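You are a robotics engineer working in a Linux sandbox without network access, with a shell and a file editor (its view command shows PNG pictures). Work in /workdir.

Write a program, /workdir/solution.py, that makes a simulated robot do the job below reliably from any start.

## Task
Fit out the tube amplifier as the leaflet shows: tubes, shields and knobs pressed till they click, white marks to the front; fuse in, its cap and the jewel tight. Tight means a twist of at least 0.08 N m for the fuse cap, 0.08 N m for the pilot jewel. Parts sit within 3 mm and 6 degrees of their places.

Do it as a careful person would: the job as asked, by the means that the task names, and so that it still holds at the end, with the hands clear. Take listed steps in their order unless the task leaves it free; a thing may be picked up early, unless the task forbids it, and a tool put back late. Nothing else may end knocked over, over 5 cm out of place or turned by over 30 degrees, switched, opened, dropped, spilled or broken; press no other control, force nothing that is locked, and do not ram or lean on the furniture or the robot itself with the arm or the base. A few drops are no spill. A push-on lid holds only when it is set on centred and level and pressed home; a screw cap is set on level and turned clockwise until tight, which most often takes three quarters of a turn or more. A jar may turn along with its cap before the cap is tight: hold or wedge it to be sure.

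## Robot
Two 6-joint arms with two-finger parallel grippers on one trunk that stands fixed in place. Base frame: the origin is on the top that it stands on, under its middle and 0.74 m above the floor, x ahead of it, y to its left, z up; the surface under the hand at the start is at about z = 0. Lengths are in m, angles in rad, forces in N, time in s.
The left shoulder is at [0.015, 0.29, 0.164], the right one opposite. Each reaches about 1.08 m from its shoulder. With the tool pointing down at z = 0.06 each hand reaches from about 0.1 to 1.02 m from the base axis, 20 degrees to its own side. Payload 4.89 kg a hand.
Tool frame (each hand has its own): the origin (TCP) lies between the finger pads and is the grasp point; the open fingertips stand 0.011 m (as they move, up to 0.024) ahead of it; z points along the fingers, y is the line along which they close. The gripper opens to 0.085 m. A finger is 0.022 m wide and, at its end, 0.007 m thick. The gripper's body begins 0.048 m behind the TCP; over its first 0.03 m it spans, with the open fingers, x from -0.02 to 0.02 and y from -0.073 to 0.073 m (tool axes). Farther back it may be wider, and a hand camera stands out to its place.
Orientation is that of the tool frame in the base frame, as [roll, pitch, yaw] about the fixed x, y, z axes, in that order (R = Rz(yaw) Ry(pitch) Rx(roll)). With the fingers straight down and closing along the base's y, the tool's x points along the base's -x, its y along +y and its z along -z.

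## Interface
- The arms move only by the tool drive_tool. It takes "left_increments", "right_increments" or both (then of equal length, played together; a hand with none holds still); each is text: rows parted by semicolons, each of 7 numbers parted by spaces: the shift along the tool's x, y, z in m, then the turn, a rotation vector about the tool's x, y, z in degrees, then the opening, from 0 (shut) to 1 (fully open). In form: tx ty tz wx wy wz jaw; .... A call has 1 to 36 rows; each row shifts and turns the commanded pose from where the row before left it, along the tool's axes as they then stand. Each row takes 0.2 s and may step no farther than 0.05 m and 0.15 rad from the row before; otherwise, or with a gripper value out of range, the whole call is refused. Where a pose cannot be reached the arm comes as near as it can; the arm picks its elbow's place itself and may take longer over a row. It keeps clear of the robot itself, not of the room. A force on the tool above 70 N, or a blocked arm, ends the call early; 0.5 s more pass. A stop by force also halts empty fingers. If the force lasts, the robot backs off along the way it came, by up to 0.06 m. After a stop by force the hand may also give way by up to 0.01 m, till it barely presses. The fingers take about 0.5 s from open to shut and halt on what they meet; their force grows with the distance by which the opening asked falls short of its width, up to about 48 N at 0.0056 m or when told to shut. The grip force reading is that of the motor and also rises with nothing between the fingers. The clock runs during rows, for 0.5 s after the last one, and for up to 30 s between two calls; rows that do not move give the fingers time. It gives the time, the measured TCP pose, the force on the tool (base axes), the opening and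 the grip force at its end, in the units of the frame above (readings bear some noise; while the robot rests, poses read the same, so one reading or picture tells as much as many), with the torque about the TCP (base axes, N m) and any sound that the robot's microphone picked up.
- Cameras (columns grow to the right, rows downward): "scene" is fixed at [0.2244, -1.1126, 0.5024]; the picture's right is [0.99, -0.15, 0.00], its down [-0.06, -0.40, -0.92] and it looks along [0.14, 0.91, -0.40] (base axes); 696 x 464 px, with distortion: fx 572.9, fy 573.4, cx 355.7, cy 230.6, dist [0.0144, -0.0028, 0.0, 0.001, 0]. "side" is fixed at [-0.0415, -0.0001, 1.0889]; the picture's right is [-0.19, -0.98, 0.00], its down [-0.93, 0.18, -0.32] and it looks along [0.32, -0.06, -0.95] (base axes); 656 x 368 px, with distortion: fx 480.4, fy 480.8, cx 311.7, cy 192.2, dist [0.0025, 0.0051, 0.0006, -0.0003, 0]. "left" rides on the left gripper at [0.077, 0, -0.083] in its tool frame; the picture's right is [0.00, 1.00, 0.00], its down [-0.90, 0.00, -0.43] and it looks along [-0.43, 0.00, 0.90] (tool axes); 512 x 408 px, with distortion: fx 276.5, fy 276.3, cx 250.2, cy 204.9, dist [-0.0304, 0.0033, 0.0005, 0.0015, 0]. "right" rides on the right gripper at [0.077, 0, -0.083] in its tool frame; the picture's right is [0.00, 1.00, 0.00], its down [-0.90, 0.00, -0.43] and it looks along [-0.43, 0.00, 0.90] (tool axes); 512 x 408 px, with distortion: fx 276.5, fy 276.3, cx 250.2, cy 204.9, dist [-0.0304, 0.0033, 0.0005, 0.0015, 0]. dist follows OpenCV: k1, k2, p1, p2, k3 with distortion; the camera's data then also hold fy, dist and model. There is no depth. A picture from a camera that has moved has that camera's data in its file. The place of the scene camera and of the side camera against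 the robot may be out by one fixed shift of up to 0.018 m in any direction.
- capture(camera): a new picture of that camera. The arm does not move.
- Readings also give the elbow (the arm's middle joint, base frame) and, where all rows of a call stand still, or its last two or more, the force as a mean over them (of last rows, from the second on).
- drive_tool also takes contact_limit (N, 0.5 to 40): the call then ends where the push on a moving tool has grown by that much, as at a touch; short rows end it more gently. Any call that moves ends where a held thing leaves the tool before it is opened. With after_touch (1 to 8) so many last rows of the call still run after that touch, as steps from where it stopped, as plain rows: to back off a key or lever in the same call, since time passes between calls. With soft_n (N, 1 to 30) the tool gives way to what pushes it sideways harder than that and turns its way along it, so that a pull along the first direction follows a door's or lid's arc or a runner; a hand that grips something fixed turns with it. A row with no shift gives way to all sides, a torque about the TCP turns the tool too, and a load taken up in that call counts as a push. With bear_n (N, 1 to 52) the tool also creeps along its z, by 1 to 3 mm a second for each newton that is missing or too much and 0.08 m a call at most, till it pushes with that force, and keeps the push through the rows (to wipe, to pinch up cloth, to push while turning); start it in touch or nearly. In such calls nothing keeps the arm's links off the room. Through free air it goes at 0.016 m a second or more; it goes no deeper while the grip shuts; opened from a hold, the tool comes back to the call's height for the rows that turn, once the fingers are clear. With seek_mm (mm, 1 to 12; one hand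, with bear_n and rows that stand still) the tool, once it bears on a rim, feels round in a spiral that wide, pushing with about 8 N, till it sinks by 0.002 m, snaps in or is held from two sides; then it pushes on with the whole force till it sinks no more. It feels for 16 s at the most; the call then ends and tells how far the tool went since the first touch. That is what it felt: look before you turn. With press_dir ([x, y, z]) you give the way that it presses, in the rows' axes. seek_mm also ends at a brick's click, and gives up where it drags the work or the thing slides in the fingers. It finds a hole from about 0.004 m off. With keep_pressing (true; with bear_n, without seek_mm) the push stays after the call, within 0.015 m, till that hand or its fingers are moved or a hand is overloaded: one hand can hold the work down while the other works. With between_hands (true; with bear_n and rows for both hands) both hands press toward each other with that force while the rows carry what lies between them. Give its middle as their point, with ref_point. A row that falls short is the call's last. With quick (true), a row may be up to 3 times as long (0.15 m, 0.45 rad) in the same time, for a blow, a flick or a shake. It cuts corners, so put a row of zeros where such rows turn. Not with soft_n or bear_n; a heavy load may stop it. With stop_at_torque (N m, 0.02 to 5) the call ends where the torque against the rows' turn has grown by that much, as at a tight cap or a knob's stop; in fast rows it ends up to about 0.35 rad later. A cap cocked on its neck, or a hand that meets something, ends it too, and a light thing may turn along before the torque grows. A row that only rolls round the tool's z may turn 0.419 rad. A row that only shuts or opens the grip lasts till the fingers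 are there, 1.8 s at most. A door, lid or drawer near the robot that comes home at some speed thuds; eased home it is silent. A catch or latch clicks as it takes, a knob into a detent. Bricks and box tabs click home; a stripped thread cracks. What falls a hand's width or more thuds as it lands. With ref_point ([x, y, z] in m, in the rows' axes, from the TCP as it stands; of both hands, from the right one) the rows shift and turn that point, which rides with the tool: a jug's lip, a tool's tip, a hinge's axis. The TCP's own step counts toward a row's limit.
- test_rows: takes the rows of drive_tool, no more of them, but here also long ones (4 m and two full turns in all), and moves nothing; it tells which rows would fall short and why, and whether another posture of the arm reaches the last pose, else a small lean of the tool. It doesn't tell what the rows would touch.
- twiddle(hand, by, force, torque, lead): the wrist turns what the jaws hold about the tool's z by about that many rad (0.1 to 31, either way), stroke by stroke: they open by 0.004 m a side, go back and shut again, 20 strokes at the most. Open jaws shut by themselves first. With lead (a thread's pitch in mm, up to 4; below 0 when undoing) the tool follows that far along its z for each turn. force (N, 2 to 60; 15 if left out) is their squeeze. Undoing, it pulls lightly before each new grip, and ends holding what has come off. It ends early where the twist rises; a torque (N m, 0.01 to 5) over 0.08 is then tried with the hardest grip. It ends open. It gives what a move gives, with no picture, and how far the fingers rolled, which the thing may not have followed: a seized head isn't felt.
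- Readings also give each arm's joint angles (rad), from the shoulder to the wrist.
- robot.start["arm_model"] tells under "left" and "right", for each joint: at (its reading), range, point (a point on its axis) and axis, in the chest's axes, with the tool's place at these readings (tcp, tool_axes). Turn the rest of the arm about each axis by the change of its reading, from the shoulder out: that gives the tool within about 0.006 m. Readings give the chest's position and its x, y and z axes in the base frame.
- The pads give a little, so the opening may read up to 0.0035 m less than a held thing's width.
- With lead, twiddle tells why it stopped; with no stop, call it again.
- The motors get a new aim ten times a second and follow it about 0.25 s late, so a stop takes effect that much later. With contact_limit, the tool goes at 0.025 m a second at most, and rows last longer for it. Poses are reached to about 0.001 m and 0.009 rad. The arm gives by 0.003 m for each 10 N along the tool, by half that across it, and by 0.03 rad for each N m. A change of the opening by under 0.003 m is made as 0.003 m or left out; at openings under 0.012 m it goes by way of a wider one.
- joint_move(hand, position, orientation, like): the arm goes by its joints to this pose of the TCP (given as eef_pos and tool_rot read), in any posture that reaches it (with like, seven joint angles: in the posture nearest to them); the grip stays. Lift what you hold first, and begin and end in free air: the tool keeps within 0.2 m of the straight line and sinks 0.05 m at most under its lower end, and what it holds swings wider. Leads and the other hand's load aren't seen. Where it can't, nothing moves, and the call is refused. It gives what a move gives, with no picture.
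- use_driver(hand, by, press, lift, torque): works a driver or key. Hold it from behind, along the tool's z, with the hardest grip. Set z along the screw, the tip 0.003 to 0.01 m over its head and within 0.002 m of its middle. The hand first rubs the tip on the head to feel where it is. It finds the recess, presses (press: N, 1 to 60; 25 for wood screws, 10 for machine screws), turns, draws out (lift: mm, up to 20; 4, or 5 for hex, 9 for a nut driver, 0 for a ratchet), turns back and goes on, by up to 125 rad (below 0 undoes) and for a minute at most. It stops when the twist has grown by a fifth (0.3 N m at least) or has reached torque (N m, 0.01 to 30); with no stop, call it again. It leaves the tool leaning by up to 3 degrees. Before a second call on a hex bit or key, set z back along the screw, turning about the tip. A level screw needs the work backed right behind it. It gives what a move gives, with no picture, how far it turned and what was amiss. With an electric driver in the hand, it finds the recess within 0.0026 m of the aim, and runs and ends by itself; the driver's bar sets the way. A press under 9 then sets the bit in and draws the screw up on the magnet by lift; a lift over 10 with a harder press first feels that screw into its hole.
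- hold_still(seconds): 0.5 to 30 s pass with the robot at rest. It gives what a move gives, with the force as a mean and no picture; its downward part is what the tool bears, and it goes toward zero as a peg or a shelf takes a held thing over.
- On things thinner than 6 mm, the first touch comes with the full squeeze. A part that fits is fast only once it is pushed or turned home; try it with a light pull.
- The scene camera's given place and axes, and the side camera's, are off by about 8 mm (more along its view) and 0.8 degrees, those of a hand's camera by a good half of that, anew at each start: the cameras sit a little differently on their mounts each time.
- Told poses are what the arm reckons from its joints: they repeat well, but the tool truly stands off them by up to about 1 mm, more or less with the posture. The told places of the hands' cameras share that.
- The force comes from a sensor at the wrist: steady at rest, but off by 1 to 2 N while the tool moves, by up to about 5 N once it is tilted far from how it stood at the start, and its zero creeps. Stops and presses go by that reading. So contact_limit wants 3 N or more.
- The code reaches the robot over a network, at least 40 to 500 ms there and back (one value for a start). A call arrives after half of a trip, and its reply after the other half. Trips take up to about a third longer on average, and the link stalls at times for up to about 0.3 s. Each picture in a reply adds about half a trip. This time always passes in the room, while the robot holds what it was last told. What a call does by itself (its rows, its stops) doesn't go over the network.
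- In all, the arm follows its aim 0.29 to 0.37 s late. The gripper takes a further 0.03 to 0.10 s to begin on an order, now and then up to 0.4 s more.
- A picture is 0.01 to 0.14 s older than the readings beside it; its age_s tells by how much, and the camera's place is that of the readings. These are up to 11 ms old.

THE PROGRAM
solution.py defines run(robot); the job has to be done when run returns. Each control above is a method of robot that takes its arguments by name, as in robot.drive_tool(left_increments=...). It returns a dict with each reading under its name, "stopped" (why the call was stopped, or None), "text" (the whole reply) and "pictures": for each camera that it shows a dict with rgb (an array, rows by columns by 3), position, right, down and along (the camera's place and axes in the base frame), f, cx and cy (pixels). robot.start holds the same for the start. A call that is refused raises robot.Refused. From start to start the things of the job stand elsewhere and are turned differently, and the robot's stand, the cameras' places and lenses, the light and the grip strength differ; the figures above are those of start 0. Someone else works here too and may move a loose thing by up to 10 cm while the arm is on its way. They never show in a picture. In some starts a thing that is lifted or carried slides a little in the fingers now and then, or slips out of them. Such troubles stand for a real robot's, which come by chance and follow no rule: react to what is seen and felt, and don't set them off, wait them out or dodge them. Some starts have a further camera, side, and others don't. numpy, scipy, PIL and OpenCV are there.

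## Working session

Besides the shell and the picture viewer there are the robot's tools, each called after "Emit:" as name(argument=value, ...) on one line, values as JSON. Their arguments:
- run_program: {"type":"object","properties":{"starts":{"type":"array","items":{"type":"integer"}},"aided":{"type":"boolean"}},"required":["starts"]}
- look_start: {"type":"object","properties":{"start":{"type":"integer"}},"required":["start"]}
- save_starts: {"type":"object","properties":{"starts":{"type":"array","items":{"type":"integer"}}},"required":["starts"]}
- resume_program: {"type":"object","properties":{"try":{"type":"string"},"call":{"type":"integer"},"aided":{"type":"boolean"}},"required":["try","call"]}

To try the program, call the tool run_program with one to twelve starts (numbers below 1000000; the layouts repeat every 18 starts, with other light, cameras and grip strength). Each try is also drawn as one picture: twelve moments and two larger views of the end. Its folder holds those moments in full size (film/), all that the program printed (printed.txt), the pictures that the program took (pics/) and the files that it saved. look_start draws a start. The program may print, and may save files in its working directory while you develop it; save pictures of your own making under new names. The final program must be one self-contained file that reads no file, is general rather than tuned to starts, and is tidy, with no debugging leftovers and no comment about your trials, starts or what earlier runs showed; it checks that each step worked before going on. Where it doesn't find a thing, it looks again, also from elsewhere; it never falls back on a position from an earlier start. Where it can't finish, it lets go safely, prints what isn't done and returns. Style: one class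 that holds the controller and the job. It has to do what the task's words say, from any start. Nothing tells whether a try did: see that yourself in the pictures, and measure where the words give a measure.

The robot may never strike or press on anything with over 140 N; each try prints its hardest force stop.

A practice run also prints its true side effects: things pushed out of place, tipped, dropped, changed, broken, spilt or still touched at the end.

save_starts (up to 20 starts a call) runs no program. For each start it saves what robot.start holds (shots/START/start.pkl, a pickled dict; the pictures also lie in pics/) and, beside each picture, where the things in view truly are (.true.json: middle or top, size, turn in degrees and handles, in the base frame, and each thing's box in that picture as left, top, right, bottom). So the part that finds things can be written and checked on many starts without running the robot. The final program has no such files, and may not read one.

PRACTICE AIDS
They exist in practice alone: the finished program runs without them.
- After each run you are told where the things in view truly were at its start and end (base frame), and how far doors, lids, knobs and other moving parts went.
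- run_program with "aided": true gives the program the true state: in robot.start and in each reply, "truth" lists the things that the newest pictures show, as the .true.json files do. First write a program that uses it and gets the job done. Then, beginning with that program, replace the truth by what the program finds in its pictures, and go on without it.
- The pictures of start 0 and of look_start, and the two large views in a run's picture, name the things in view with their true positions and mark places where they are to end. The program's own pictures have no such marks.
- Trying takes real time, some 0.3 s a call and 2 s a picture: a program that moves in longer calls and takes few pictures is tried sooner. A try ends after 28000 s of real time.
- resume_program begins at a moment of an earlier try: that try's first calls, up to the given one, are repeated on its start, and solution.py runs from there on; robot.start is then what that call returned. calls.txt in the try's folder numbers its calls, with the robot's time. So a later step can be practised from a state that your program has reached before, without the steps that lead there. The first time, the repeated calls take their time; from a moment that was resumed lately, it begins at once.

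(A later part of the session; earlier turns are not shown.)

```bash
cd /workdir; cat src/c_space.py src/d_amp.py
```

```text
    # ---- Free space

    def on_amp(self, points, amp=None):
        """Points of the amplifier's frame in the base frame."""
        x, y, yaw = self.amp if amp is None else amp
        return np.asarray(points) @ spin(yaw).T + [x, y, 0.0]

    @staticmethod
    def height_at(ground, points):
        cells = np.clip(np.rint((points[..., :2] - CORNER) / CELL), 0, np.array(CELLS) - 1)
        return ground[cells[..., 0].astype(int), cells[..., 1].astype(int)]

    @staticmethod
    def raise_patch(ground, corners, top):
        """Raise the map to this height within the hull of these points."""
        cells = np.rint((corners[:, 1::-1] - CORNER[::-1]) / CELL * 16).astype(np.int32)
        patch = np.zeros(CELLS, np.uint8)
        cv2.fillConvexPoly(patch, cv2.convexHull(cells), 1, shift=4)
        ground[(patch > 0) & (ground < top)] = top

    @staticmethod
    def shell(foot, axis, radius, length):
        """Points round the two ends of a cylinder."""
        across = np.linalg.svd(np.reshape(axis, (1, 3)))[2][1:]
        angles = np.linspace(0, 2 * np.pi, 24, endpoint=False)
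        ring = radius * np.c_[np.cos(angles), np.sin(angles)] @ across
        return np.concatenate([foot + ring, foot + length * np.asarray(axis) + ring])

    def body(self, part):
        return self.shell(part.foot, part.axis, part.kind.radius, part.kind.length)

    def fixtures(self):
        """The height map of the bare amplifier and its board."""
        ground = np.zeros(CELLS, np.float32)
        if self.amp is not None:
            for x0, x1, y0, y1, top in BLOCKS:
                self.raise_patch(ground, self.on_amp(list(product((x0, x1), (y0, y1), [0]))), top)
            for place, radius, top in POSTS:
                self.raise_patch(ground, self.shell(self.on_amp([*place, 0]), UP, radius, 0), top)
        return ground

    def ground(self, without=None):
        """The height map of the amplifier, its board and the parts."""
        ground = self.fixtures()
        aloft = [hold.part for hold in self.held.values() if hold is not None]
        for part in self.parts:
            if all(part is not other for other in aloft + [without]):
                body = self.body(part)
                self.raise_patch(ground, body, body[:, 2].max())
        return ground

    def surroundings(self):
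        """The clutter map, in which the leaflet's easel behind the board leans back."""
        if self.amp is None:
            return self.clutter
        x = CORNER[0] + CELL * np.arange(CELLS[0], dtype=np.float32)[:, None]
        tall = (self.clutter > 0.08) & (x > self.amp[0] + 0.1)
        foot = minimum_filter1d(np.where(tall, x, np.inf).min(0), int(0.08 / CELL))
        lean = 0.016 + EASEL_SLOPE * np.maximum(x - foot, 0)
        return np.where(x >= foot, np.minimum(self.clutter, lean), self.clutter).astype(np.float32)

    def obstacles(self, margin, without=None):
        """The height map of everything on the bench, widened by a margin."""
        return cv2.dilate(np.maximum(self.ground(without), self.surroundings()), disc(margin / CELL))

    def outline(self, hand, jaw):
        """Points on the hand and on what it holds, in the tool's frame."""
        hold = self.held[hand]
        if hold is None:
            return hand_cloud(jaw)
        kind = hold.part.kind
        body = self.shell(hold.foot, hold.axis, kind.radius, kind.length)
        return np.concatenate([hand_cloud(hold.width), body])

    def headroom(self, hand, goal, cloud, ground):
        """How far the hand and the arm at this pose, and so on their way down, stay over a map."""
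        points = cloud @ frame(goal.yaw, goal.tilt).T + goal.point
        posture = self.posture(hand, goal)
        if posture is not None:
            points = np.concatenate([points, posture.underside])
        return (points[:, 2] - self.height_at(ground, points)).min()

    # ---- Cameras and the amplifier

    def look(self, hand):
        """Take a picture with a hand's camera."""
        picture = self.note(self.robot.capture(camera=hand))["pictures"][hand]
        return self.view_of(hand, picture)

    def view_of(self, hand, picture):
        axes = np.array([picture["right"], picture["down"], picture["along"]], float).T
        view = Record(
            hand=hand,
            rgb=cv2.GaussianBlur(np.asarray(picture["rgb"], np.float32), (0, 0), 0.6),
            place=np.array(picture["position"], float),
            axes=Rotation.from_matrix(axes).as_matrix(),
            focus=np.array([picture["f"], picture.get("fy", picture["f"])]),
            middle=np.array([picture["cx"], picture["cy"]]),
            dist=picture.get("dist", [0.0] * 5),
        )
        view.grey = view.rgb.mean(2)
        view.open = self.unhidden(view, None)
        view.clear = self.unhidden(view, self.held[hand])
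        view.shades = None
        return view

    def eye(self, view, mount=None):
        """The camera's place and axes, with the error of its mount taken out."""
        mount = self.mounts[view.hand] if mount is None else mount
        turn = Rotation.from_rotvec(mount[3:]).as_matrix()
        return view.place + view.axes @ mount[:3], view.axes @ turn

    def project(self, view, points, mount=None):
        place, axes = self.eye(view, mount)
        local = (np.asarray(points) - place) @ axes
        depth = np.maximum(local[..., 2], 0.005)
        x, y = local[..., 0] / depth, local[..., 1] / depth
        k1, k2, p1, p2 = view.dist[:4]
        square = np.minimum(x * x + y * y, 3.0)
        gain = 1 + k1 * square + k2 * square**2
        bent = [x * gain + 2 * p1 * x * y + p2 * (square + 2 * x * x),
                y * gain + 2 * p2 * x * y + p1 * (square + 2 * y * y)]
        return np.stack(bent, -1) * view.focus + view.middle

    def unhidden(self, view, hold):
        """The share of each pixel that the hand and what it holds leave free."""
        point, axes = self.measured(view.hand)
        shapes = [np.array(list(product(*zip(low, high))))
                  for low, high in hand_boxes(self.opening(view.hand))[:8]]
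        if hold is not None:
            kind = hold.part.kind
            shapes.append(self.shell(hold.foot, hold.axis, kind.radius, kind.length))
        hidden = np.zeros(view.grey.shape, np.uint8)
        for shape in shapes:
            shape[:, 2] = np.maximum(shape[:, 2], -0.085)
            pixels = np.clip(self.project(view, shape @ axes.T + point), -2000, 2000)
            cv2.fillConvexPoly(hidden, cv2.convexHull(pixels.astype(np.int32)), 1)
        calibrated = self.mounts[view.hand].any()
        return 1 - cv2.dilate(hidden, disc(4 if calibrated else 18)).astype(np.float32)

    def view_from(self, hand, target, distance, yaw, tilt):
        """A picture of the target from this far away, or None if the hand cannot get there."""
        goal = pose(target - frame(yaw, tilt) @ (LENS + distance * SIGHT), yaw, tilt)
        jaw = SPAN if self.held[hand] is None else 0.0
        if self.cramped(hand, goal):
            return None
        if self.headroom(hand, goal, self.outline(hand, jaw), self.obstacles(0.01)) < 0.015:
            return None
        return self.look(hand) if self.travel(hand, goal, jaw) else None

    def unobstructed(self, eye, points, ground):
        """Which points can be seen from a place, past all that stands on the bench."""
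        rays = eye - points
        probes = points + np.linspace(0.004, 0.11, 28)[:, None, None] * rays / rays[:, 2:]
        return (probes[..., 2] > self.height_at(ground, probes)).all(0)

    def in_sight(self, view, points, ground):
        """Which points a picture shows, past the hand as well."""
        past_hand = sample(view.clear, self.project(view, points)) > 0.99
        return past_hand & self.unobstructed(self.eye(view)[0], points, ground)

    def spot_amp(self, view):
        """A rough place and turn of the amplifier in one picture, and how well it matches."""
        pitch, reach, half = 0.004, 120, 55
        ticks = np.arange(-reach, reach + 1) * pitch
        middle = self.eye(view)[0]
        grid = np.stack([*np.meshgrid(ticks + middle[0], ticks + middle[1], indexing="ij"),
                         np.full((len(ticks),) * 2, DECK)], -1)
        pixels = self.project(view, grid)
        seen = sample(view.open, pixels)
        grey = sample(view.grey, pixels)
        grey = np.where(seen > 0.99, grey, np.median(grey[seen > 0.99])).astype(np.float32)
        x, y = np.meshgrid(*[np.arange(-half, half + 1) * pitch] * 2, indexing="ij")
        pattern = np.where((abs(x) < 0.095) & (abs(y) < 0.17), 1.0, -0.5)
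        pattern[(x > PANEL[0]) & (x < PANEL[1]) & (abs(y) < PANEL[2])] = -1.0
        pattern[(x > 0.02) & (x < 0.095) & (abs(y) > 0.1) & (abs(y) < 0.17)] = -1.0
        pattern[(abs(x) > 0.12) | (abs(y) > 0.2)] = 0.0
        best = (-1.0, None)
        for yaw in range(-45, 46, 3):
            turn = cv2.getRotationMatrix2D((half, half), yaw, 1.0)
            turned = cv2.warpAffine(pattern.astype(np.float32), turn, pattern.shape)
            scores = cv2.matchTemplate(grey, turned, cv2.TM_CCOEFF_NORMED)
            row, column = np.unravel_index(scores.argmax(), scores.shape)
            if scores[row, column] > best[0]:
                best = scores[row, column], np.array([*grid[row + half, column + half, :2], yaw])
        return best

    @staticmethod
    def deck_edges():
        """Points on the deck's dark-to-light edges, and the way to the light side at each."""
        (x0, x1, y1), (x, y) = PANEL, DECK_RIM
        lines = [((x0, -y1), (x0, y1), (-1, 0)), ((x1, -y1), (x1, y1), (1, 0)),
                 ((x0, -y1), (x1, -y1), (0, -1)), ((x0, y1), (x1, y1), (0, 1)),
                 ((-x, -y), (-x, y), (1, 0)), ((x, -0.095), (x, 0.095), (-1, 0)),
                 ((-x, -y), (0.02, -y), (0, 1)), ((-x, y), (0.02, y), (0, -1))]
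        points, ways = [], []
        for start, end, way in lines:
            length = np.linalg.norm(np.subtract(end, start))
            for along in np.arange(0.009, length - 0.008, 0.004) / length:
                points.append([*np.add(start, along * np.subtract(end, start)), DECK])
                ways.append([*way, 0.0])
        return np.array(points), np.array(ways)

    def match_edges(self, view, ground, slack, window):
        """The deck's edges in a picture: points of the model, their pixels and the edges' normals."""
        points, ways = self.deck_edges()
        seen = self.in_sight(view, self.on_amp(points), ground)
        points, ways = points[seen], ways[seen]
        if len(points) < 30:
            return points[:0], np.zeros((0, 2)), np.zeros((0, 2))
        pixels = self.project(view, self.on_amp(points))
        along = self.project(view, self.on_amp(points + 0.001 * np.cross(ways, UP))) - pixels
        normals = along[:, ::-1] * [1, -1] / np.linalg.norm(along, axis=1, keepdims=True)
        light = self.project(view, self.on_amp(points + 0.001 * ways)) - pixels
        normals *= np.sign((normals * light).sum(1, keepdims=True))

        def contrast(at, gap):
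            bright = sample(view.grey, at + gap * normals)
            dark = sample(view.grey, at - gap * normals)
            return (bright - dark) / (bright + dark + 10), bright - dark

        shifts = np.array(list(product(range(-slack, slack + 1), repeat=2)))
        fits = np.clip(contrast(pixels + shifts[:, None], 1.5)[0], -0.3, 0.3).mean(1)
        pixels = pixels + shifts[fits.argmax()]
        offsets = np.arange(-window, window + 0.1, 0.25)
        steep = contrast(pixels + offsets[:, None, None] * normals, 1.0)[1]
        peak = np.clip(steep.argmax(0), 2, len(offsets) - 3)
        before, top, after = (steep[peak + k, np.arange(len(peak))] for k in (-2, 0, 2))
        fine = 0.25 * (after - before) / np.maximum(2 * top - before - after, 1e-3)
        pixels = pixels + (offsets[peak] + np.clip(fine, -0.5, 0.5))[:, None] * normals
        good = (contrast(pixels, 2.0)[0] > 0.12) & (peak == steep.argmax(0))
        return points[good], pixels[good], normals[good]

    def fit_amp(self, views, slack, with_mount=False):
        """Fit the amplifier's place, and perhaps the camera's mount, to the deck's edges."""
        hand = views[0].hand
        before = self.amp, self.mounts[hand]
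        scale = np.array([0.001, 0.001, 0.3] + [0.001] * 3 + [0.004] * 3)
        for reach, window in ((slack, 5), (2, 3), (0, 2)):
            ground = cv2.dilate(self.ground(), disc(1))
            matches = [self.match_edges(view, ground, reach, window) for view in views]
            start = np.r_[self.amp, self.mounts[hand]]

            def unpack(change):
                state = start + scale * np.r_[change, np.zeros(9 - len(change))]
                return state[:3], state[3:]

            def misses(change):
                amp, mount = unpack(change)
                gaps = [((self.project(view, self.on_amp(points, amp), mount) - pixels) * normals).sum(1)
                        for view, (points, pixels, normals) in zip(views, matches)]
                return np.concatenate(gaps + [0.1 * change])

            fit = least_squares(misses, np.zeros(9 if with_mount else 3), loss="soft_l1", f_scale=0.4)
            self.amp, self.mounts[hand] = unpack(fit.x)
        close = np.abs(fit.fun[: -len(fit.x)]) < 1.0
        sideways = np.isin(np.abs(np.concatenate([match[0] for match in matches])[:, 1]), (PANEL[2], DECK_RIM[1]))
        fewest = min((close & sideways).sum() / 8, (close & ~sideways).sum() / 30)
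        if fewest < len(views) or close.mean() < 0.7:
            self.amp, self.mounts[hand] = before
            return False
        return True

    def find_amp(self, hand):
        """Look down on the bench from one place after another until the amplifier is found."""
        for x, y in ((0.34, 0.0), (0.34, 0.2), (0.34, -0.2), (0.5, 0.0), (0.34, 0.4), (0.34, -0.4)):
            view = self.view_from(hand, np.array([x, y, 0.0]), 0.54, 0, PLUMB_TILT)
            if view is not None:
                score, self.amp = self.spot_amp(view)
                if score > 0.45 and self.fit_amp([view], 6):
                    self.chart(view)
                    return
                self.amp = None
        raise RuntimeError("the amplifier was not found")

    def track_amp(self, hand, view):
        """Follow the amplifier in a picture, or from farther away if it has been moved."""
        if not self.fit_amp([view], 4):
            view = self.view_from(hand, self.on_amp([-0.015, 0, DECK]), 0.38, self.amp[2], 20)
            if view is None or not self.fit_amp([view], 20):
                self.find_amp(hand)
        for part in self.parts:
            if part.place is not None:
                part.foot = self.on_amp([*part.place, part.kind.home])

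    def calibrate(self, hand):
        """Find the error of a camera's mount from pictures of the deck taken from all round."""
        views = []
        for yaw, tilt, distance in ((75, 10, 0.24), (0, 25, 0.30), (-75, 10, 0.24), (0, -5, 0.21),
                                    (40, 25, 0.22), (-40, 0, 0.22)):
            view = self.view_from(hand, self.on_amp([-0.015, 0, DECK]), distance, self.amp[2] + yaw, tilt)
            if view is not None:
                views.append(view)
                if len(views) >= 4 and self.fit_amp(views, 20, with_mount=True):
                    return
        raise RuntimeError(f"the {hand} camera could not be calibrated")
```

```bash
cd /workdir; cat src/e_parts.py src/f_survey.py
```

```text
    # ---- The loose parts

    def palette(self, view):
        """The colours of the mat, the table and the deck as this camera sees them."""
        x, y = np.meshgrid(np.arange(-0.24, 0.24, 0.008), np.arange(-0.46, 0.46, 0.008))
        ground = cv2.dilate(self.ground(), disc(2))
        palette = self.palettes[view.hand]
        for name, height, share in (("mat", MAT, 50), ("table", 0.0, 50), ("deck", DECK, 70)):
            points = self.on_amp(np.stack([x, y, np.full_like(x, height)], -1).reshape(-1, 3))
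            points = points[abs(self.height_at(ground, points) - height) < 0.001]
            colours = sample(view.rgb, self.project(view, points))[self.in_sight(view, points, ground)]
            if name in palette:
                colours = colours[np.log(colours / palette[name] + 0.01).std(1) < 0.1]
            if len(colours) > (250 if name in palette else 0):
                palette[name] = np.percentile(colours, share, axis=0)
        return palette

    def shades(self, view):
        """How well each pixel agrees with each shade and, last, with the bare bench: -1 to 1."""
        if view.shades is None:
            palette = self.palette(view)
            white = palette["deck"] * [0.92, 1.0, 1.18]

            def tint(rgb):
                logs = np.log(rgb / white + 0.04)
                return logs - logs.mean(-1, keepdims=True)

            tints = tint(view.rgb)
            bench = np.zeros_like(view.grey)
            for name, dimmest in (("mat", 0.2), ("table", 0.25)):
                own = tint(palette[name])
                strength = tints @ own / (own @ own)
                likeness = ramp(strength, 0.3, 0.6)
                bench = np.maximum(bench, likeness * ramp(view.grey / palette[name].mean(), dimmest, dimmest + 0.15))
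            view.vivid = strength > 1.65
            red = ramp(tints[..., 0] - tints[..., 1], 0.55, 0.85)
            red = cv2.morphologyEx(red.astype(np.float32), cv2.MORPH_CLOSE, disc(2))
            bench = bench * (1 - red)
            grey = (1 - bench) * (1 - red)
            glow = view.grey / white.mean()
            view.bench = bench.astype(np.float32)
            shares = [grey * ramp(glow, 0.65, 0.45), grey * ramp(glow, 0.25, 0.45), red, grey,
                      ramp(glow, 0.55, 0.35), bench - red, 0.5 - red]
            known = view.open * self.unblocked(view)
            view.known = known
            view.shades = [((2 * share - 1) * known).astype(np.float32) for share in shares]
        return view.shades

    def unblocked(self, view):
        """1 for the pixels that the amplifier and the parts on it do not fill."""
        shapes = [self.on_amp(list(product((x0, x1), (y0, y1), (MAT, top))))
                  for x0, x1, y0, y1, top in BLOCKS if top >= DECK]
        shapes += [self.body(part) for part in self.parts if part.place is not None]
        mask = np.ones(view.grey.shape, np.uint8)
        for shape in shapes:
            pixels = np.clip(self.project(view, shape), -3000, 3000).astype(np.int32)
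            cv2.fillConvexPoly(mask, cv2.convexHull(pixels), 0)
        return cv2.erode(mask, disc(1))

    def sketch(self, view, part):
        """How a part would look: the corner of a patch, and in it each shade's and a border's share."""
        rings = self.shell(np.zeros(3), part.axis, 1.0, 0)[:24]
        eye = (self.eye(view)[0] - part.foot) @ part.axis * 1000
        lying = abs(part.axis[2]) < 0.5
        layers = []
        for low, inner, high, outer, shade in sorted(part.kind.bands, key=lambda band: -abs(band[0] + band[2] - 2 * eye)):
            points = np.concatenate([low * part.axis + inner * rings, high * part.axis + outer * rings])
            shade = LYING_SHADES.get(shade, shade) if lying else shade
            layers.append((self.project(view, part.foot + points / 1000), shade))
        pixels = np.concatenate([layer[0] for layer in layers])
        corner = np.floor(pixels.min(0)) - 5
        size = np.ceil(pixels.max(0) - corner).astype(int) + 6
        if size.max() > 300:
            return None
        labels = np.full(size[::-1] * 3, 255, np.uint8)
        for outline, shade in layers:
            fine = np.rint(((outline - corner) * 3 + 1) * 16).astype(np.int32)
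            cv2.fillConvexPoly(labels, cv2.convexHull(fine), shade, shift=4)
        labels[(labels == 255) & (cv2.erode(labels, disc(12)) < 255)] = BENCH
        shares = {shade: cv2.resize(np.float32(labels == shade), tuple(size), interpolation=cv2.INTER_AREA)
                  for shade in range(MIRROR + 1) if (labels == shade).any()}
        if RED in shares:
            shares[RED] *= 3
        inside = sum(share.sum() for shade, share in shares.items() if shade < BENCH)
        return corner, {shade: share * (0.4 / share.sum() if shade == BENCH else 0.6 / inside)
                        for shade, share in shares.items()}

    def match(self, views, part, reach):
        """The part shifted, by up to this much, to where it fits the pictures best; with a score."""
        ticks = np.linspace(-reach, reach, 21)
        shifts = np.stack([*np.meshgrid(ticks, ticks), np.zeros((21, 21))], -1)
        middle = part.foot + part.axis * part.kind.length * 0.6
        total, weight = np.zeros((21, 21)), 0.0
        for view in views:
            drawn = self.sketch(view, part)
            if drawn is None:
                continue
            corner, shares = drawn
            moves = self.project(view, middle + shifts) - self.project(view, middle)
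            margin = int(np.abs(moves).max()) + 2
            rows, columns = shares[BENCH].shape
            window = np.float32([[1, 0, margin - corner[0]], [0, 1, margin - corner[1]]])
            size = (columns + 2 * margin, rows + 2 * margin)
            shades = self.shades(view)
            known = cv2.warpAffine(view.known, window, size)[margin:-margin, margin:-margin]
            seen = sum((known * share).sum() for shade, share in shares.items() if shade != MIRROR)
            if seen > 0.5:
                scores = sum(cv2.matchTemplate(cv2.warpAffine(shades[shade], window, size), share, cv2.TM_CCORR)
                             for shade, share in shares.items())
                total += sample(scores, moves + margin)
                weight += seen
        best = np.unravel_index(total.argmax(), total.shape)
        found = Record(**vars(part))
        found.foot = part.foot + shifts[best]
        found.score = total[best] / max(weight, np.clip(len(views) / 2, 0.9, 2))
        return found

    @staticmethod
    def resting(name, middle, axis, floor):
        """A part that rests on this floor with its middle over this point."""
        kind = KINDS[name]
        lift = kind.radius + axis[2] * kind.length / 2 if abs(axis[2]) < 0.5 else kind.length / 2
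        foot = np.array([*middle[:2], floor + lift]) - axis * kind.length / 2
        return Record(name=name, kind=kind, foot=foot, axis=axis, mark=None, score=0.0,
                      place=None, racked=False, sure=False, done=False, tried=[], first_x=middle[0])

    @staticmethod
    def middle(part):
        return part.foot + part.axis * part.kind.length / 2

    def refine(self, views, part, reach):
        """Fit a part's place, and its heading if it lies, more and more finely."""
        part = self.match(views, part, reach)
        for turn, reach in ((8, 0.004), (4, 0.002), (2, 0.002)):
            tries = [part]
            if abs(part.axis[2]) < 0.5:
                for sign in (-1, 1):
                    tries.append(Record(**vars(part)))
                    tries[-1].axis = spin(sign * turn) @ part.axis
                    tries[-1].foot = self.middle(part) - tries[-1].axis * part.kind.length / 2
            part = max((self.match(views, guess, reach) for guess in tries), key=lambda fit: fit.score)
        return part

    def seeds(self, view):
        """Rays through the blobs of a picture that are as thick as a part."""
        self.shades(view)
        blobs = np.uint8((view.bench < 0.5) & (view.known > 0.5))
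        blobs = cv2.morphologyEx(blobs, cv2.MORPH_CLOSE, disc(1))
        place, axes = self.eye(view)
        pixel = place[2] / view.focus[0]
        depth = cv2.GaussianBlur(cv2.distanceTransform(blobs, cv2.DIST_L2, 5), (0, 0), 1.0) * pixel
        peaks = (depth == cv2.dilate(depth, disc(0.012 / pixel))) & (depth > 0.005) & (depth < 0.022)
        centres = cv2.connectedComponentsWithStats(cv2.dilate(np.uint8(peaks), disc(2)))[3][1:]
        return np.c_[(centres - view.middle) / view.focus, np.ones(len(centres))] @ axes.T

    def guesses(self, eye, ray, names, floors):
        """Each way in which a part of these kinds might rest where a ray meets the bench."""

        def meet(height):
            return eye + ray * (height - eye[2]) / ray[2]

        floor = float(self.height_at(floors, meet(0.022)))
        x, y = (meet(0.022) - self.on_amp([0, 0, 0])) @ spin(self.amp[2])[:, :2]
        if floor > MAT + 0.001 or ray[2] > -0.3 or abs(x) > 0.36 or abs(y) > 0.53:
            return []
        guesses = []
        for name in names:
            kind = KINDS[name]
            sag = np.radians(KNOB_SAG if name == "knob" else 0)
            axes = [UP, -UP] if name in ("jewel", "knob") else [UP]
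            axes += [np.cos(sag) * level(angle) - np.sin(sag) * UP
                     for angle in range(0, 180 if kind.hole else 360, 20)]
            if name == "knob" and "fuse cap" in names:
                axes = [UP]  # a knob on its side could pass for the cap
            for axis in axes:
                height = kind.length * (1.0 if name == "shield" else 0.6)
                height = kind.radius if abs(axis[2]) < 0.5 else height
                guesses.append(self.resting(name, meet(floor + height), axis, floor))
        return guesses

    def best_fits(self, views, first, guesses):
        """The best of these guesses, sifted in the first picture and fitted to them all."""
        fits = [self.match([first], guess, 0.008 + guess.kind.length / 6) for guess in guesses]
        fits.sort(key=lambda fit: -fit.score - 0.1 * abs(fit.axis[2]))
        fits = [fit for fit in fits[:8] if fit.score > 0.35]
        fits = sorted((self.match(views, fit, 0.008) for fit in fits), key=lambda fit: -fit.score)
        return [self.refine(views, fit, 0.004) for fit in fits[:3]]

    def detect(self, views, names):
        """What the pictures show on the bench that may be parts of these kinds."""
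        floors = self.fixtures()
        tried, found = [], []
        for view in views:
            for ray in self.seeds(view):
                guesses = self.guesses(self.eye(view)[0], ray, names, floors)
                spots = [self.middle(guess) for guess in guesses[:1]]
                if spots and all(np.linalg.norm(spots[0] - spot) > 0.012 for spot in tried):
                    tried += spots
                    found += self.best_fits(views, view, guesses)
        return found

    def detect_racked(self, views, names):
        """What the pictures show in the racks that may be parts of these kinds."""
        found = []
        for name in names:
            for hole in KINDS[name].rack:
                part = self.refine(views, self.resting(name, self.on_amp(hole), UP, hole[2]), 0.003)
                part.racked, part.score = True, part.score + 0.2
                found.append(part)
        return found

    def centred(self, view, foot):
        """An octal tube's foot, moved sideways to midway between the outlines of its base."""
        across = np.cross(UP, self.eye(view)[0] - foot)
        across /= np.linalg.norm(across)
        radii = np.arange(0.0125, 0.0205, 0.0001)
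        heights = np.linspace(0.026, 0.032, 6)[:, None, None] * UP
        edges = []
        for way in (across, -across):
            pixels = self.project(view, foot + heights + radii[:, None] * way)
            green = sample(view.rgb, pixels).mean(0)[:, 1]
            steps = green[10:] - green[:-10]
            weights = np.maximum(steps - 0.7 * steps.max(), 0) + 1e-9
            edges.append(np.average(radii[5:-5], weights=weights))
        return foot + across * (edges[0] - edges[1]) / 2

    def read_mark(self, view, part):
        """The bearing of an upright part's white mark and how well it stands out in a picture."""
        low, inner, high, outer = np.array(part.kind.mark) / 1000
        foot = self.centred(view, part.foot) if inner == outer else part.foot
        angles = np.radians(np.arange(360.0))
        out = np.c_[np.cos(angles), np.sin(angles), np.zeros(360)]
        along = np.linspace(0, 1, 8)[:, None, None]
        line = foot + (low + along * (high - low)) * UP + (inner + along * (outer - inner)) * out
        across = np.arange(-16, 17) * 0.0002
        pixels = self.project(view, line + across[:, None, None, None] * np.cross(UP, out))
        white = sample(view.rgb.min(2), pixels).mean(1)
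        core = (white[8:-14] + white[11:-11] + white[14:-8]) / 3
        flanks = np.maximum(white[1:-21], white[21:-1])
        rays = self.eye(view)[0] - line[4]
        facing = (rays * out).sum(1) / np.linalg.norm(rays, axis=1)
        seen = (sample(view.open, pixels[16]).min(0) > 0.99) & (facing > (0.25 if inner == outer else -1))
        strength = seen * (core - flanks) / (core + flanks + 20) * (1 - 0.1 * (across[11:-11, None] / 0.001) ** 2)
        best = np.unravel_index(strength.argmax(), strength.shape)
        offsets = wrap(np.arange(360.0) - best[1])
        weights = np.maximum(strength - 0.85 * strength[best], 0).sum(0) * (abs(offsets) < 20)
        return best[1] + offsets @ weights / max(weights.sum(), 1e-9), strength[best]

    def read_end(self, view, part):
        """How much the end that faces the camera speaks for a part's axis, and not its reverse."""
        toward = np.sign((self.eye(view)[0] - self.middle(part)) @ part.axis)
        centre = self.middle(part) + toward * part.axis * part.kind.length / 2
        ring = self.shell(np.zeros(3), part.axis, 1.0, 0)[:24]
        height, radius = np.array(part.kind.hole) / 1000
        inner, outer = (self.project(view, centre + (radius + gap) * ring) for gap in (-0.0014, 0.0014))
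        shifts = np.array(list(product(np.arange(-7, 7.1, 0.5), repeat=2)))[:, None]
        inside, outside = (np.log(sample(view.rgb, pixels + shifts) + 8) for pixels in (inner, outer))
        steps = outside - inside
        mean = steps.mean(1, keepdims=True)
        steps = (steps * mean).sum(2) / np.maximum(np.linalg.norm(mean, axis=2), 1e-6)
        hole = np.percentile(steps, 15, axis=1).max()
        if height == 0:
            return toward * (0.15 - hole)
        self.shades(view)
        mirrored = sample(view.bench, self.project(view, centre + 0.010 * ring)).mean()
        return toward * (hole + mirrored - 0.6)

    # ---- Surveys and close looks

    def chart(self, view):
        """Lower the clutter map to the lowest rays that reach the bare bench in a picture."""
        self.shades(view)
        bare = np.uint8((view.bench * view.known > 0.5) & ~view.vivid)
        labels = cv2.connectedComponents(cv2.erode(bare, disc(1)), connectivity=4)[1]
        board = self.on_amp(list(product(np.linspace(-0.14, 0.14, 8), np.linspace(-0.33, 0.33, 16), [MAT])))
        pixels = self.project(view, board).astype(int)
        columns, rows = pixels[((pixels >= 0) & (pixels < bare.shape[::-1])).all(1)].T
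        bare = np.float32(np.isin(labels, labels[rows, columns]) & (labels > 0))
        bare = cv2.erode(bare, disc(0 if self.mounts[view.hand].any() else 4))
        rows, columns = np.mgrid[0.5 : CELLS[0] : 2, 0.5 : CELLS[1] : 2]
        grid = np.stack([rows, columns, 0 * rows], -1) * CELL + [*CORNER, 0]
        lowest = np.full(rows.shape, UNSEEN, np.float32)
        for height in np.arange(0.26, -0.001, -0.01):
            lowest[sample(bare, self.project(view, grid + height * UP)) > 0.5] = max(height, 0)
        self.clutter = np.minimum(self.clutter, lowest.repeat(2, 0).repeat(2, 1))
        self.clutter[self.fixtures() > 0] = 0.0

    @staticmethod
    def hand_for(name):
        return "left" if KINDS[name].rack else "right"

    def sift(self, found, wanted):
        """The surest of the parts found: one for each spot, and no more than are wanted."""
        kept = []
        for part in sorted(found, key=lambda part: -part.score):
            gaps = [np.linalg.norm((self.middle(part) - self.middle(other))[:2]) for other in kept]
            room = sum(other.name == part.name for other in kept) < wanted.count(part.name)
            if room and part.score > part.kind.scores[0] and min(gaps, default=1.0) > 0.019:
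                kept.append(part)
        return kept

    def survey(self, hand, thorough=False):
        """Look over one hand's side of the bench, or all of it, and list its loose parts anew."""
        names = [name for name in KINDS if self.hand_for(name) == hand]
        fitted = [part.name for part in self.parts if part.place is not None]
        wanted = [name for name in names for _ in KINDS[name].places[fitted.count(name) :]]
        names = sorted(set(wanted))
        views, found = [], []
        near, half = LOOKOUTS[hand], len(LOOKOUTS[hand]) // 2
        far = [((x, y * SIDES[hand]), *station) for x, y in HIDEOUTS for station in HIDEOUT_VIEWS]
        for batch in [near + far] if thorough else [near[:half], near[half:], far]:
            for spot, distance, yaw, tilt in batch:
                target = self.on_amp([*spot, MAT])
                view = self.view_from(hand, target, distance, self.amp[2] + yaw, tilt)
                if view is not None:
                    self.chart(view)
                    views.append(view)
            racked = self.detect_racked(views, names)
            found = self.sift(racked, wanted)
            if len(found) < len(wanted):
                found = self.sift(racked + self.detect(views, names), wanted)
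            if len(found) == len(wanted):
                break
        if not views:
            raise RuntimeError("the bench cannot be seen")
        self.parts = found + [part for part in self.parts
                              if part.place is not None or part.name not in names]
        for part in found:
            patch = np.zeros(CELLS, np.float32)
            self.raise_patch(patch, self.body(part), 1.0)
            self.clutter[cv2.dilate(patch, disc(0.014 / CELL)) > 0] = 0.0

    def stands_out(self, eye, part, ground):
        """Whether a part is seen against the bare bench from this place."""
        body = self.shell(part.foot, part.axis, part.kind.radius + 0.003, part.kind.length)
        behind = body - (eye - body) * body[:, 2:] / (eye[2] - body[:, 2:])
        return self.unobstructed(eye, behind, np.where(ground > MAT + 0.001, ground, 0)).mean() > 0.9

    def close_up(self, hand, part, target, directions):
        """A picture of a point on a part from the first of these yaws and tilts that will do."""
        ground = self.ground(part)
        backdrop = self.obstacles(0.004, part)
        loose = part.place is None and not part.racked
        for plain, (yaw, tilt), distance in product((True, False)[not loose :], directions, (0.18, 0.22)):
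            eye = target - distance * frame(yaw, tilt) @ SIGHT
            if plain and not self.stands_out(eye, part, backdrop):
                continue
            if self.unobstructed(eye, target + 0.008 * np.eye(3) * [1, 1, -1], ground).all():
                view = self.view_from(hand, target, distance, yaw, tilt)
                if view is not None:
                    return view
        return None

    @staticmethod
    def around(yaw, spread, tilts):
        """Yaws and tilts, those nearest to this yaw first."""
        turns = sorted(range(-spread, spread + 1, 20), key=abs)
        return [(yaw + turn, tilt) for turn in turns for tilt in tilts]

    def adopt(self, part, fits):
        """Take over the pose of the best of these fits; return False if the part is not there."""
        best = max(fits, key=lambda fit: fit.score, default=None)
        if best is None or best.score < part.kind.scores[0] - 0.1:
            return False
        part.foot, part.axis, part.score = best.foot, best.axis, best.score
        return True

    def locate(self, hand, part, target, directions):
        """Bring a part's place up to date from a close picture, and return that if there is one."""
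        for _ in range(3):
            view = self.close_up(hand, part, target, directions)
            if view is None:
                return None
            if part.racked:
                part.foot = self.match([view], part, 0.0015).foot
            if part.racked or self.adopt(part, [self.refine([view], part, 0.012)]):
                return view
            directions = self.around(self.where(hand).yaw + 120, 80, (10, 30, -15))
        raise RuntimeError(f"the {part.name} is no longer where it was seen")

    def find_mark(self, hand, part):
        """Go round an upright part until its white mark shows."""
        target = part.foot + part.kind.mark[2] / 1000 * UP
        yaws = [self.amp[2] - SIDES[hand] * turn for turn in (0, -75, 75, 180, -130, 130)]
        best = 0.0
        while yaws and best < 0.08:
            seen = Record(**vars(part))
            view = self.locate(hand, seen, target, self.around(yaws.pop(0), 40, (0, 20, -20, 40)))
            if view is not None:
                mark, strength = self.read_mark(view, seen)
                if strength > max(best + 0.005, 0.03):
                    part.mark, best = mark, strength
                    yaws.insert(0, mark + 180)
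        if best < 0.04:
            raise RuntimeError(f"the mark of the {part.name} was not found")

    def find_posture(self, hand, part):
        """See from two sides whether a part stands or lies, and which end is its foot."""
        middle = self.middle(part)
        views, yaw = [], self.amp[2] - SIDES[hand] * 30
        for spread in (160, 60):
            views.append(self.close_up(hand, part, middle, self.around(yaw, spread, (0, 15, -15))))
            yaw = self.where(hand).yaw - SIDES[hand] * 90
        views = [view for view in views if view is not None]
        guesses = self.guesses(middle, -UP, [part.name], self.fixtures())
        if not views or not self.adopt(part, self.best_fits(views, views[0], guesses)):
            raise RuntimeError(f"the {part.name} is no longer where it was seen")
        if part.kind.hole is None:
            return
        if abs(part.axis[2]) < 0.5:
            views = []
            for way in (part.axis, -part.axis):
                end = self.middle(part) + way * part.kind.length / 2
                directions = self.around(bearing(-way), 20, (-20, -5))
                directions += self.around(bearing(way), 20, (65, 55))
                views.append(self.close_up(hand, part, end, directions))
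        if sum(self.read_end(view, part) for view in views if view is not None) < 0:
            part.foot, part.axis = part.foot + part.kind.length * part.axis, -part.axis

    def examine(self, hand, part):
        """Find out from close by what the survey leaves open about a part."""
        part.mark = None
        if not part.racked and (part.score < part.kind.scores[1] or part.axis[2] < 0.5):
            self.find_posture(hand, part)
        if part.kind.mark and part.axis[2] > 0.5:
            self.find_mark(hand, part)
        part.sure = True
```

```bash
cd /workdir; cat src/g_plan.py src/h_handle.py
```

```text
    # ---- Grips and where they lead

    @staticmethod
    def endwise(part, yaw):
        """Whether fingers at this yaw close on the two ends of a part."""
        return abs(level(yaw + 90) @ part.axis) > 0.7

    def width_of(self, part, yaw):
        if self.endwise(part, yaw):
            return part.kind.length
        return part.kind.width if part.axis[2] > -0.5 else 2 * part.kind.radius

    def grasp_of(self, part, yaw, tilt):
        """The pose in which the pads take a part, clear of what it rests on and will stand on."""
        forward = frame(yaw, tilt)[:, 2]
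        kind, axis = part.kind, part.axis
        along = abs(forward @ (UP if self.endwise(part, yaw) else axis))
        corner = PAD * (along + np.sqrt(max(1 - along**2, 0.0)))
        spare = max(corner + min(0.0025, kind.radius / 3) - kind.width / 2, 0)
        height = kind.grips[bool(along < 0.99)] + corner
        if self.endwise(part, yaw):
            centre = self.middle(part) + spare * UP
        else:
            centre = part.foot + axis * (height if axis[2] > -0.5 else kind.length - height)
            back = axis * (forward @ axis) - forward
            centre += (axis[2] < 0.5) * spare * back / max(np.linalg.norm(back), 1e-6)
        return pose(centre - (fingertip(self.width_of(part, yaw)) - PAD) * forward, yaw, tilt)

    def hold_of(self, part, point, axes):
        """How a part sits in the hand that takes it at this point, with these axes."""
        yaw = bearing(axes[:, 1]) - 90
        endwise = self.endwise(part, yaw)
        axis = axes.T @ part.axis * ([0, 1, 0] if endwise else [1, 0, 1])
        axis /= np.linalg.norm(axis)
        middle = axes.T @ (self.middle(part) - point) * [1, 0, 1]
        return Record(part=part, width=self.width_of(part, yaw), axis=axis,
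                      foot=middle - axis * part.kind.length / 2,
                      turn=None if part.mark is None else part.mark - yaw,
                      lean=90.0 if endwise else np.degrees(np.arctan2(axis[0], -axis[2])))

    @staticmethod
    def carrying(hold, foot, yaw, tilt):
        """The pose that brings the foot of a held part to this point."""
        return pose(foot - frame(yaw, tilt) @ hold.foot, yaw, tilt)

    def has_room(self, hand, width, poses, ground):
        """Whether the hand has room at these poses to open from a grip of this width."""
        cloud = hand_cloud(width + 2 * GAP)
        return all(self.posture(hand, goal) and self.headroom(hand, goal, cloud, ground) > 0.001
                   for goal in poses)

    def can_go(self, hand, poses):
        return self.in_reach(hand, self.route(hand, poses[0], SPAN), poses[1:])

    @staticmethod
    def approach(grasp):
        """The poses from which the hand looks at a part, goes on and takes it."""
        forward = frame(grasp.yaw, grasp.tilt)[:, 2]
        return [shifted(grasp, -share * STANDOFF * forward) for share in (1.0, 0.6, 0.3, 0.0)]

    def grasps(self, hand, part, ground):
        """The grips for which there is room round a part, the likeliest first, with their holds."""
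        if abs(part.axis[2]) < 0.5:
            tilts = (45, -45, -30, 60, -20, 30, -60, 0, 15)
            turns = (0, 180) if part.kind.rack else (0, 180, 90, -90)
            yaws = [bearing(part.axis) + turn for turn in turns]
        else:
            tilts = (0, 15, -15, 30, -30, 45, -45) if part.axis[2] > 0 else (45, -45, -30, 60)
            first = self.amp[2] if part.mark is None else part.mark + 180
            yaws = [first + turn for turn in sorted(range(-165, 181, 15), key=abs)]
        for tilt, yaw in product(tilts, yaws):
            grasp = self.grasp_of(part, yaw, tilt)
            if self.has_room(hand, self.width_of(part, yaw), self.approach(grasp)[::-1], ground):
                yield grasp, self.hold_of(part, grasp.point, frame(yaw, tilt))

    def seatings(self, hand, hold, place, ground):
        """The poses in which the hand can put what it holds into a place on the amplifier."""
        kind = hold.part.kind
        if abs(hold.lean) > (50 if kind.rack else 3):
            return
        turns = sorted(range(-165, 181, 15), key=abs) if hold.turn is None else [180 - hold.turn]
        for turn in turns:
            goal = self.carrying(hold, self.on_amp([*place, kind.home]), self.amp[2] + turn, hold.lean)
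            sweep = [shifted(goal, 0, swing) for swing in (-10, 0, 10)]
            if self.has_room(hand, hold.width, sweep, ground):
                yield goal

    def clearings(self, hand, part):
        """Points on the bare mat or table where a part can be set down, the roomiest first."""
        ground = self.obstacles(0.0, part)
        board = self.fixtures() > 0
        flat = np.where(board, abs(ground - MAT) < 0.001, ground < 0.001)
        flat &= cv2.morphologyEx(np.uint8(board), cv2.MORPH_GRADIENT, disc(0.02 / CELL)) == 0
        room = cv2.distanceTransform(np.uint8(ground < MAT + 0.009), cv2.DIST_L2, 5) * CELL
        points = np.dstack([*np.mgrid[: CELLS[0], : CELLS[1]] * CELL, ground]) + [*CORNER, 0]
        local = (points - self.on_amp([0, 0, 0])) @ spin(self.amp[2])
        beside = local[..., 1] * SIDES[hand] > 0.2
        reach = np.linalg.norm((points - self.bases[hand])[..., :2], axis=-1)
        good = flat & (room > 0.035) & (points[..., 0] > OWN_ROOM + 0.06) & (reach > 0.3)
        good &= (abs(local[..., 0]) < 0.26) & (abs(local[..., 1]) < 0.42)
        merit = np.minimum(room, 0.07) - 0.08 * abs(reach - 0.42) + 0.03 * beside
        merit[~good] = -1.0
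        for _ in range(8):
            best = np.unravel_index(merit.argmax(), merit.shape)
            if merit[best] > -1:
                yield points[best]
                merit[np.linalg.norm(points - points[best], axis=-1) < 0.04] = -1.0

    def stagings(self, hand, hold, upright, clearings, ground):
        """The poses that set a held part down, upright or lying, such that a better grip follows."""
        part = hold.part
        tilts = [hold.lean] if upright else [wrap(hold.lean + 90), wrap(hold.lean - 90)]
        tilts = [tilt for tilt in tilts if abs(tilt) < 72]
        for spot, tilt, turn in product(clearings, tilts, sorted(range(-150, 181, 30), key=abs)):
            yaw = self.amp[2] + turn
            rest = self.resting(part.name, spot, frame(yaw, tilt) @ hold.axis, spot[2])
            goal = self.carrying(hold, rest.foot, yaw, tilt)
            if self.has_room(hand, hold.width, [goal], ground):
                leans = (abs(later.lean) for _, later in self.grasps(hand, rest, ground))
                if any(lean < (3 if upright else 62) for lean in leans):
                    yield goal

    def destination(self, hand, hold, place, aim, clearings, ground):
        """The first pose in reach that takes a held part "home", or sets it "upright" or "lying"."""
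        if aim == "home":
            goals = self.seatings(hand, hold, place, ground)
        else:
            goals = self.stagings(hand, hold, aim == "upright", clearings, ground)
        return next((goal for goal in islice(goals, 12) if self.can_go(hand, [goal])), None)

    def plan(self, hand, part, place):
        """A grip on a part, and what to do in it: go home if possible, else make a better grip."""
        clearings = list(self.clearings(hand, part))
        aims = ["home", "lying"] if part.kind.rack else ["home", "upright", "lying"]
        grounds = [self.obstacles(margin, part) for margin in (0.008, 0.004, 0.002)]
        refused = set()
        for aim, ground in product(aims[: 1 if part.racked or part.place else 3], grounds):
            for grasp, hold in self.grasps(hand, part, ground):
                key = round(grasp.yaw), grasp.tilt
                if key in refused or (aim == "home" and not any(self.seatings(hand, hold, place, grounds[1]))):
                    continue
                if aim != "home" and not any(self.stagings(hand, hold, aim == "upright", clearings, grounds[1])):
                    continue
                if not self.can_go(hand, self.approach(grasp) + [shifted(grasp, CRUISE * UP)]):
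                    refused.add(key)
                elif self.destination(hand, hold, place, aim, clearings, grounds[1]) is not None:
                    return grasp, aim
        raise RuntimeError(f"there is no way to take the {part.name}")

    # ---- Taking, setting down and putting in

    def holding(self, hand, width):
        return abs(self.opening(hand) - width) < 0.003

    def clicked(self):
        return self.sounds.rfind("snap") > self.sounds.rfind("pop")

    def take(self, hand, part, grasp):
        """Go to a part and shut the fingers on it."""
        poses = self.approach(grasp)
        width = self.width_of(part, grasp.yaw)
        jaw = width + 2 * GAP
        self.go(hand, poses[0], jaw)
        self.move(hand, poses[1:2])
        self.feel(hand, grasp)
        if np.linalg.norm(self.measured(hand)[0] - grasp.point) < 0.004:
            self.pause(hand, jaw=0.0)
            if self.holding(hand, width):
                self.held[hand] = self.hold_of(part, *self.measured(hand))
                self.held[hand].taken = grasp
                return
            self.pause(hand, jaw=jaw)
        self.move(hand, poses[:1], step=0.01)
        raise RuntimeError(f"the fingers missed the {part.name}")

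    def unclasp(self, hand):
        """Open the fingers; with the load gone, the hand stands where it was last told."""
        self.pause(hand, 2, jaw=self.held[hand].width + 2 * GAP)
        self.aims[hand] = self.measured(hand)[0], self.aims[hand][1]

    def release(self, hand, place=None):
        """Open the fingers and lift them off the part."""
        hold = self.held[hand]
        part = hold.part
        if place is not None:
            part.foot, part.axis = self.on_amp([*place, part.kind.home]), UP
        if hold.turn is not None:
            part.mark = self.where(hand).yaw + hold.turn
        part.place = place
        self.unclasp(hand)
        self.held[hand] = None
        self.rise(hand, 0.04, step=0.015)

    def check_turn(self, hand, view):
        """See where the mark of a held part stands, since the part may turn in the fingers."""
        hold = self.held[hand]
        point, axes = self.measured(hand)
        aloft = Record(kind=hold.part.kind, foot=point + axes @ hold.foot)
        mark, strength = self.read_mark(view, aloft)
        slid = wrap(mark - bearing(axes[:, 1]) + 90 - hold.turn)
        if strength > 0.12 and abs(slid) < 45:
            hold.turn += slid

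    def last_look(self, hand, part, grasp):
        """Look at a loose part once more; return the grip set right, or None if it has no room."""
        directions = [(grasp.yaw, np.clip(grasp.tilt, -15, 30))]
        directions += self.around(grasp.yaw, 160, (10, 30, -15))
        top = self.middle(part) + abs(part.axis[2]) * part.kind.length / 4 * UP
        view = self.locate(hand, part, top, directions)
        if view is None:
            raise RuntimeError(f"the {part.name} cannot be seen")
        if part.mark is not None:
            mark, strength = self.read_mark(view, part)
            part.mark = mark if strength > 0.14 else part.mark
        turn = wrap(4 * (bearing(part.axis) - grasp.yaw)) / 4 if abs(part.axis[2]) < 0.5 else 0
        grasp = self.grasp_of(part, grasp.yaw + turn, grasp.tilt)
        width = self.width_of(part, grasp.yaw)
        free = self.has_room(hand, width, self.approach(grasp), self.obstacles(0.0, part))
        return grasp if free else None

    def pick(self, hand, part, grasp):
        """Take a part and lift it; return False if it is fast."""
        self.take(hand, part, grasp)
        if part.place is not None and self.feel(hand, shifted(grasp, 0.01 * UP)):
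            self.move(hand, [grasp])
            return False
        self.rise(hand, 0.03, step=0.01)
        return True

    def set_down(self, hand, goal):
        """Lower a held part until it touches the bench, and let go of it."""
        hold = self.held[hand]
        part = hold.part
        self.go(hand, shifted(goal, 0.025 * UP))
        if not self.feel(hand, shifted(goal, -0.006 * UP)):
            raise RuntimeError(f"the {part.name} met nothing to rest on")
        axes = frame(goal.yaw, goal.tilt)
        part.foot, part.axis = goal.point + axes @ hold.foot, axes @ hold.axis
        part.sure, part.score = False, 0.0
        self.release(hand)

    def rim(self, foot):
        """How far over this point a part's foot first meets its hole or its post."""
        return max(self.height_at(self.ground(), foot) - foot[2], 0.0)

    def sink(self, hand, goal, entry):
        """Lower a held part into a hole whose rim is this much higher; return whether it is in."""
        hold = self.held[hand]
        down = [float(share) for share in -frame(goal.yaw, goal.tilt)[2]]
        near = min(0.0035, 0.6 * entry)

        def short():
            return self.measured(hand)[0][2] - goal.point[2]

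        for turn in (0, 16, -16) if hold.turn is not None and hold.part.kind.rack else (0, 0, 0):
            self.move(hand, [shifted(goal, (entry + 0.016) * UP, turn)])
            self.feel(hand, shifted(goal, -0.003 * UP, turn))
            first = short()
            if first < near:
                return True
            stopped = self.pause(hand, bear_n=8, seek_mm=4, press_dir=down) or ""
            if short() < near or "held" in stopped and (short() < 0.0075 or first - short() > 0.004):
                return True
            self.rise(hand, 0.012, step=0.012)
        return False

    def insert(self, hand, place, goal):
        """Carry a held part to its place on the amplifier and lower it in."""
        hold = self.held[hand]
        part, kind = hold.part, hold.part.kind
        entry = self.rim(self.on_amp([*place, kind.home]))
        self.go(hand, shifted(goal, (entry + 0.06) * UP))
        view = self.look(hand)
        if hold.turn is not None and kind.rack:
            self.check_turn(hand, view)
        self.track_amp(hand, view)
        yaw = goal.yaw if hold.turn is None else self.amp[2] + 180 - hold.turn
        goal = self.carrying(hold, self.on_amp([*place, kind.home]), yaw, hold.lean)
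        if np.linalg.norm((self.where(hand).point - goal.point)[:2]) > 0.008:
            self.go(hand, shifted(goal, (entry + 0.06) * UP))
        if not self.holding(hand, hold.width):
            raise RuntimeError(f"the {part.name} slipped out of the fingers")
        self.sounds = ""
        if not self.sink(hand, goal, entry):
            raise RuntimeError(f"the {part.name} would not go in")

    def put_back(self, hand):
        """Return a held part to where it was taken."""
        hold = self.held[hand]
        part = hold.part
        if part.racked or part.place is not None:
            goal = hold.taken
            entry = self.rim(part.foot)
            self.go(hand, shifted(goal, (entry + 0.03) * UP))
            if not self.sink(hand, goal, entry):
                self.feel(hand, goal)
            self.release(hand, part.place)
        else:
            self.set_down(hand, hold.taken)

    # ---- Making fast

    def upright_grasp(self, hand, part, turn):
        """A straight grip on a part on the amplifier, with room for this turn."""
        ground = self.obstacles(0.004, part)
        for yaw in sorted(range(-165, 181, 15), key=abs):
            grasp = self.grasp_of(part, self.amp[2] + yaw - turn / 2, 0)
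            sweep = [shifted(grasp, 0, share * turn) for share in (0, 0.5, 1)]
            if self.has_room(hand, part.kind.width, sweep, ground) and self.can_go(hand, sweep):
                return grasp
        raise RuntimeError(f"there is no room for the hand at the {part.name}")

    def align(self, hand, part):
        """Turn a part in its place until its white mark is seen to face the front."""
        for _ in range(5):
            target = part.foot + part.kind.mark[2] / 1000 * UP
            tilts = (-10, 5) if part.kind.rack else (15, 0)
            view = self.close_up(hand, part, target, self.around(self.amp[2], 40, tilts))
            if view is None:
                break
            self.track_amp(hand, view)
            part.mark, strength = self.read_mark(view, part)
            turn = wrap(self.amp[2] + 180 - part.mark)
            if strength < 0.1:
                break
            if abs(turn) < (4.5 if self.clicked() else 1.6):
                return
            turn = np.clip(turn, -60, 60)
            self.take(hand, part, self.upright_grasp(hand, part, turn))
            goal = shifted(self.where(hand), 0, turn)
            if self.clicked():
                self.rise(hand, 0.024, step=0.004)
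                if not self.sink(hand, goal, self.rim(part.foot)):
                    raise RuntimeError(f"the {part.name} would not go back in")
            else:
                self.play(hand, self.rows(hand, [goal], turn=3.0), stop_at_torque=0.3)
            self.release(hand, part.place)
        raise RuntimeError(f"the mark of the {part.name} could not be brought to the front")

    def press(self, hand, part):
        """Press on a part with shut fingers, harder and harder, until it clicks."""
        yaw = self.upright_grasp(hand, part, 0).yaw
        goal = pose(part.foot + (part.kind.length + fingertip(0)) * UP, yaw)
        self.go(hand, shifted(goal, 0.015 * UP), jaw=0.0)
        self.feel(hand, shifted(goal, -0.003 * UP))
        for force in (15, 25, 33, 41, 50):
            if not self.clicked():
                self.pause(hand, 6, bear_n=force)
        self.move(hand, [shifted(goal, 0.03 * UP)])

    def snap(self, hand, part):
        """Press a part home with its mark to the front; return whether it clicked."""
        for _ in range(3):
            if part.kind.mark:
                self.align(hand, part)
            if self.clicked():
                break
            self.press(hand, part)
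            if not self.clicked():
                break
        return self.clicked()

    def twist(self, hand):
        """The torque against a clockwise turn."""
        return self.readings[hand + "_wrist_torque"][2]

    def swing(self, hand, part):
        """The poses between which the hand has room to turn a part in its place."""
        middle = self.grasp_of(part, self.where(hand).yaw, 0)
        ground = self.obstacles(0.002)
        ends = []
        for way in (1, -1):
            swings = [shifted(middle, 0, way * angle) for angle in range(10, 45, 5)]
            free = takewhile(lambda end: self.has_room(hand, part.kind.width, [end], ground), swings)
            ends.append([swings[0], *free][-1])
        return ends

    def tighten(self, hand, last, zero):
        """Turn on by small steps, as far as a pose; return whether the part is tight by then."""
        twists = []
        while wrap(self.where(hand).yaw - last.yaw) > 2 and len(twists) < 9:
            rows = self.rows(hand, [shifted(self.where(hand), 0, -3)], turn=1.5)
            self.play(hand, rows + [([0.0] * 6, rows[-1][1])])
            twists.append(self.twist(hand) - zero)
            if min(twists[-2:]) > SEATED:
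                return True
        return len(twists) > 5 and min(twists[-4:]) > TIGHT

    def screw(self, hand, place):
        """Screw a held part on, stroke by stroke, and let go; return whether it is tight."""
        part = self.held[hand].part
        kind = part.kind
        part.foot, part.axis, part.place = self.on_amp([*place, kind.home]), UP, place
        first, last = self.swing(hand, part)
        snug, tight, zero = False, False, self.twist(hand)
        for _ in range(int(1500 / (first.yaw - last.yaw))):
            if snug:
                snug, tight = False, self.tighten(hand, last, zero)
            else:
                rows = self.rows(hand, [pose(self.where(hand).point, last.yaw)], turn=6.0)
                stopped = self.play(hand, rows, bear_n=4, stop_at_torque=0.2)
                snug = bool(stopped) or self.twist(hand) - zero > SNUG
            if tight:
                break
            self.unclasp(hand)
            self.move(hand, [first])
            zero = self.twist(hand)
            self.pause(hand, 1, jaw=0.0)
            if not self.holding(hand, kind.width):
                break
        self.release(hand, place)
        return tight
```

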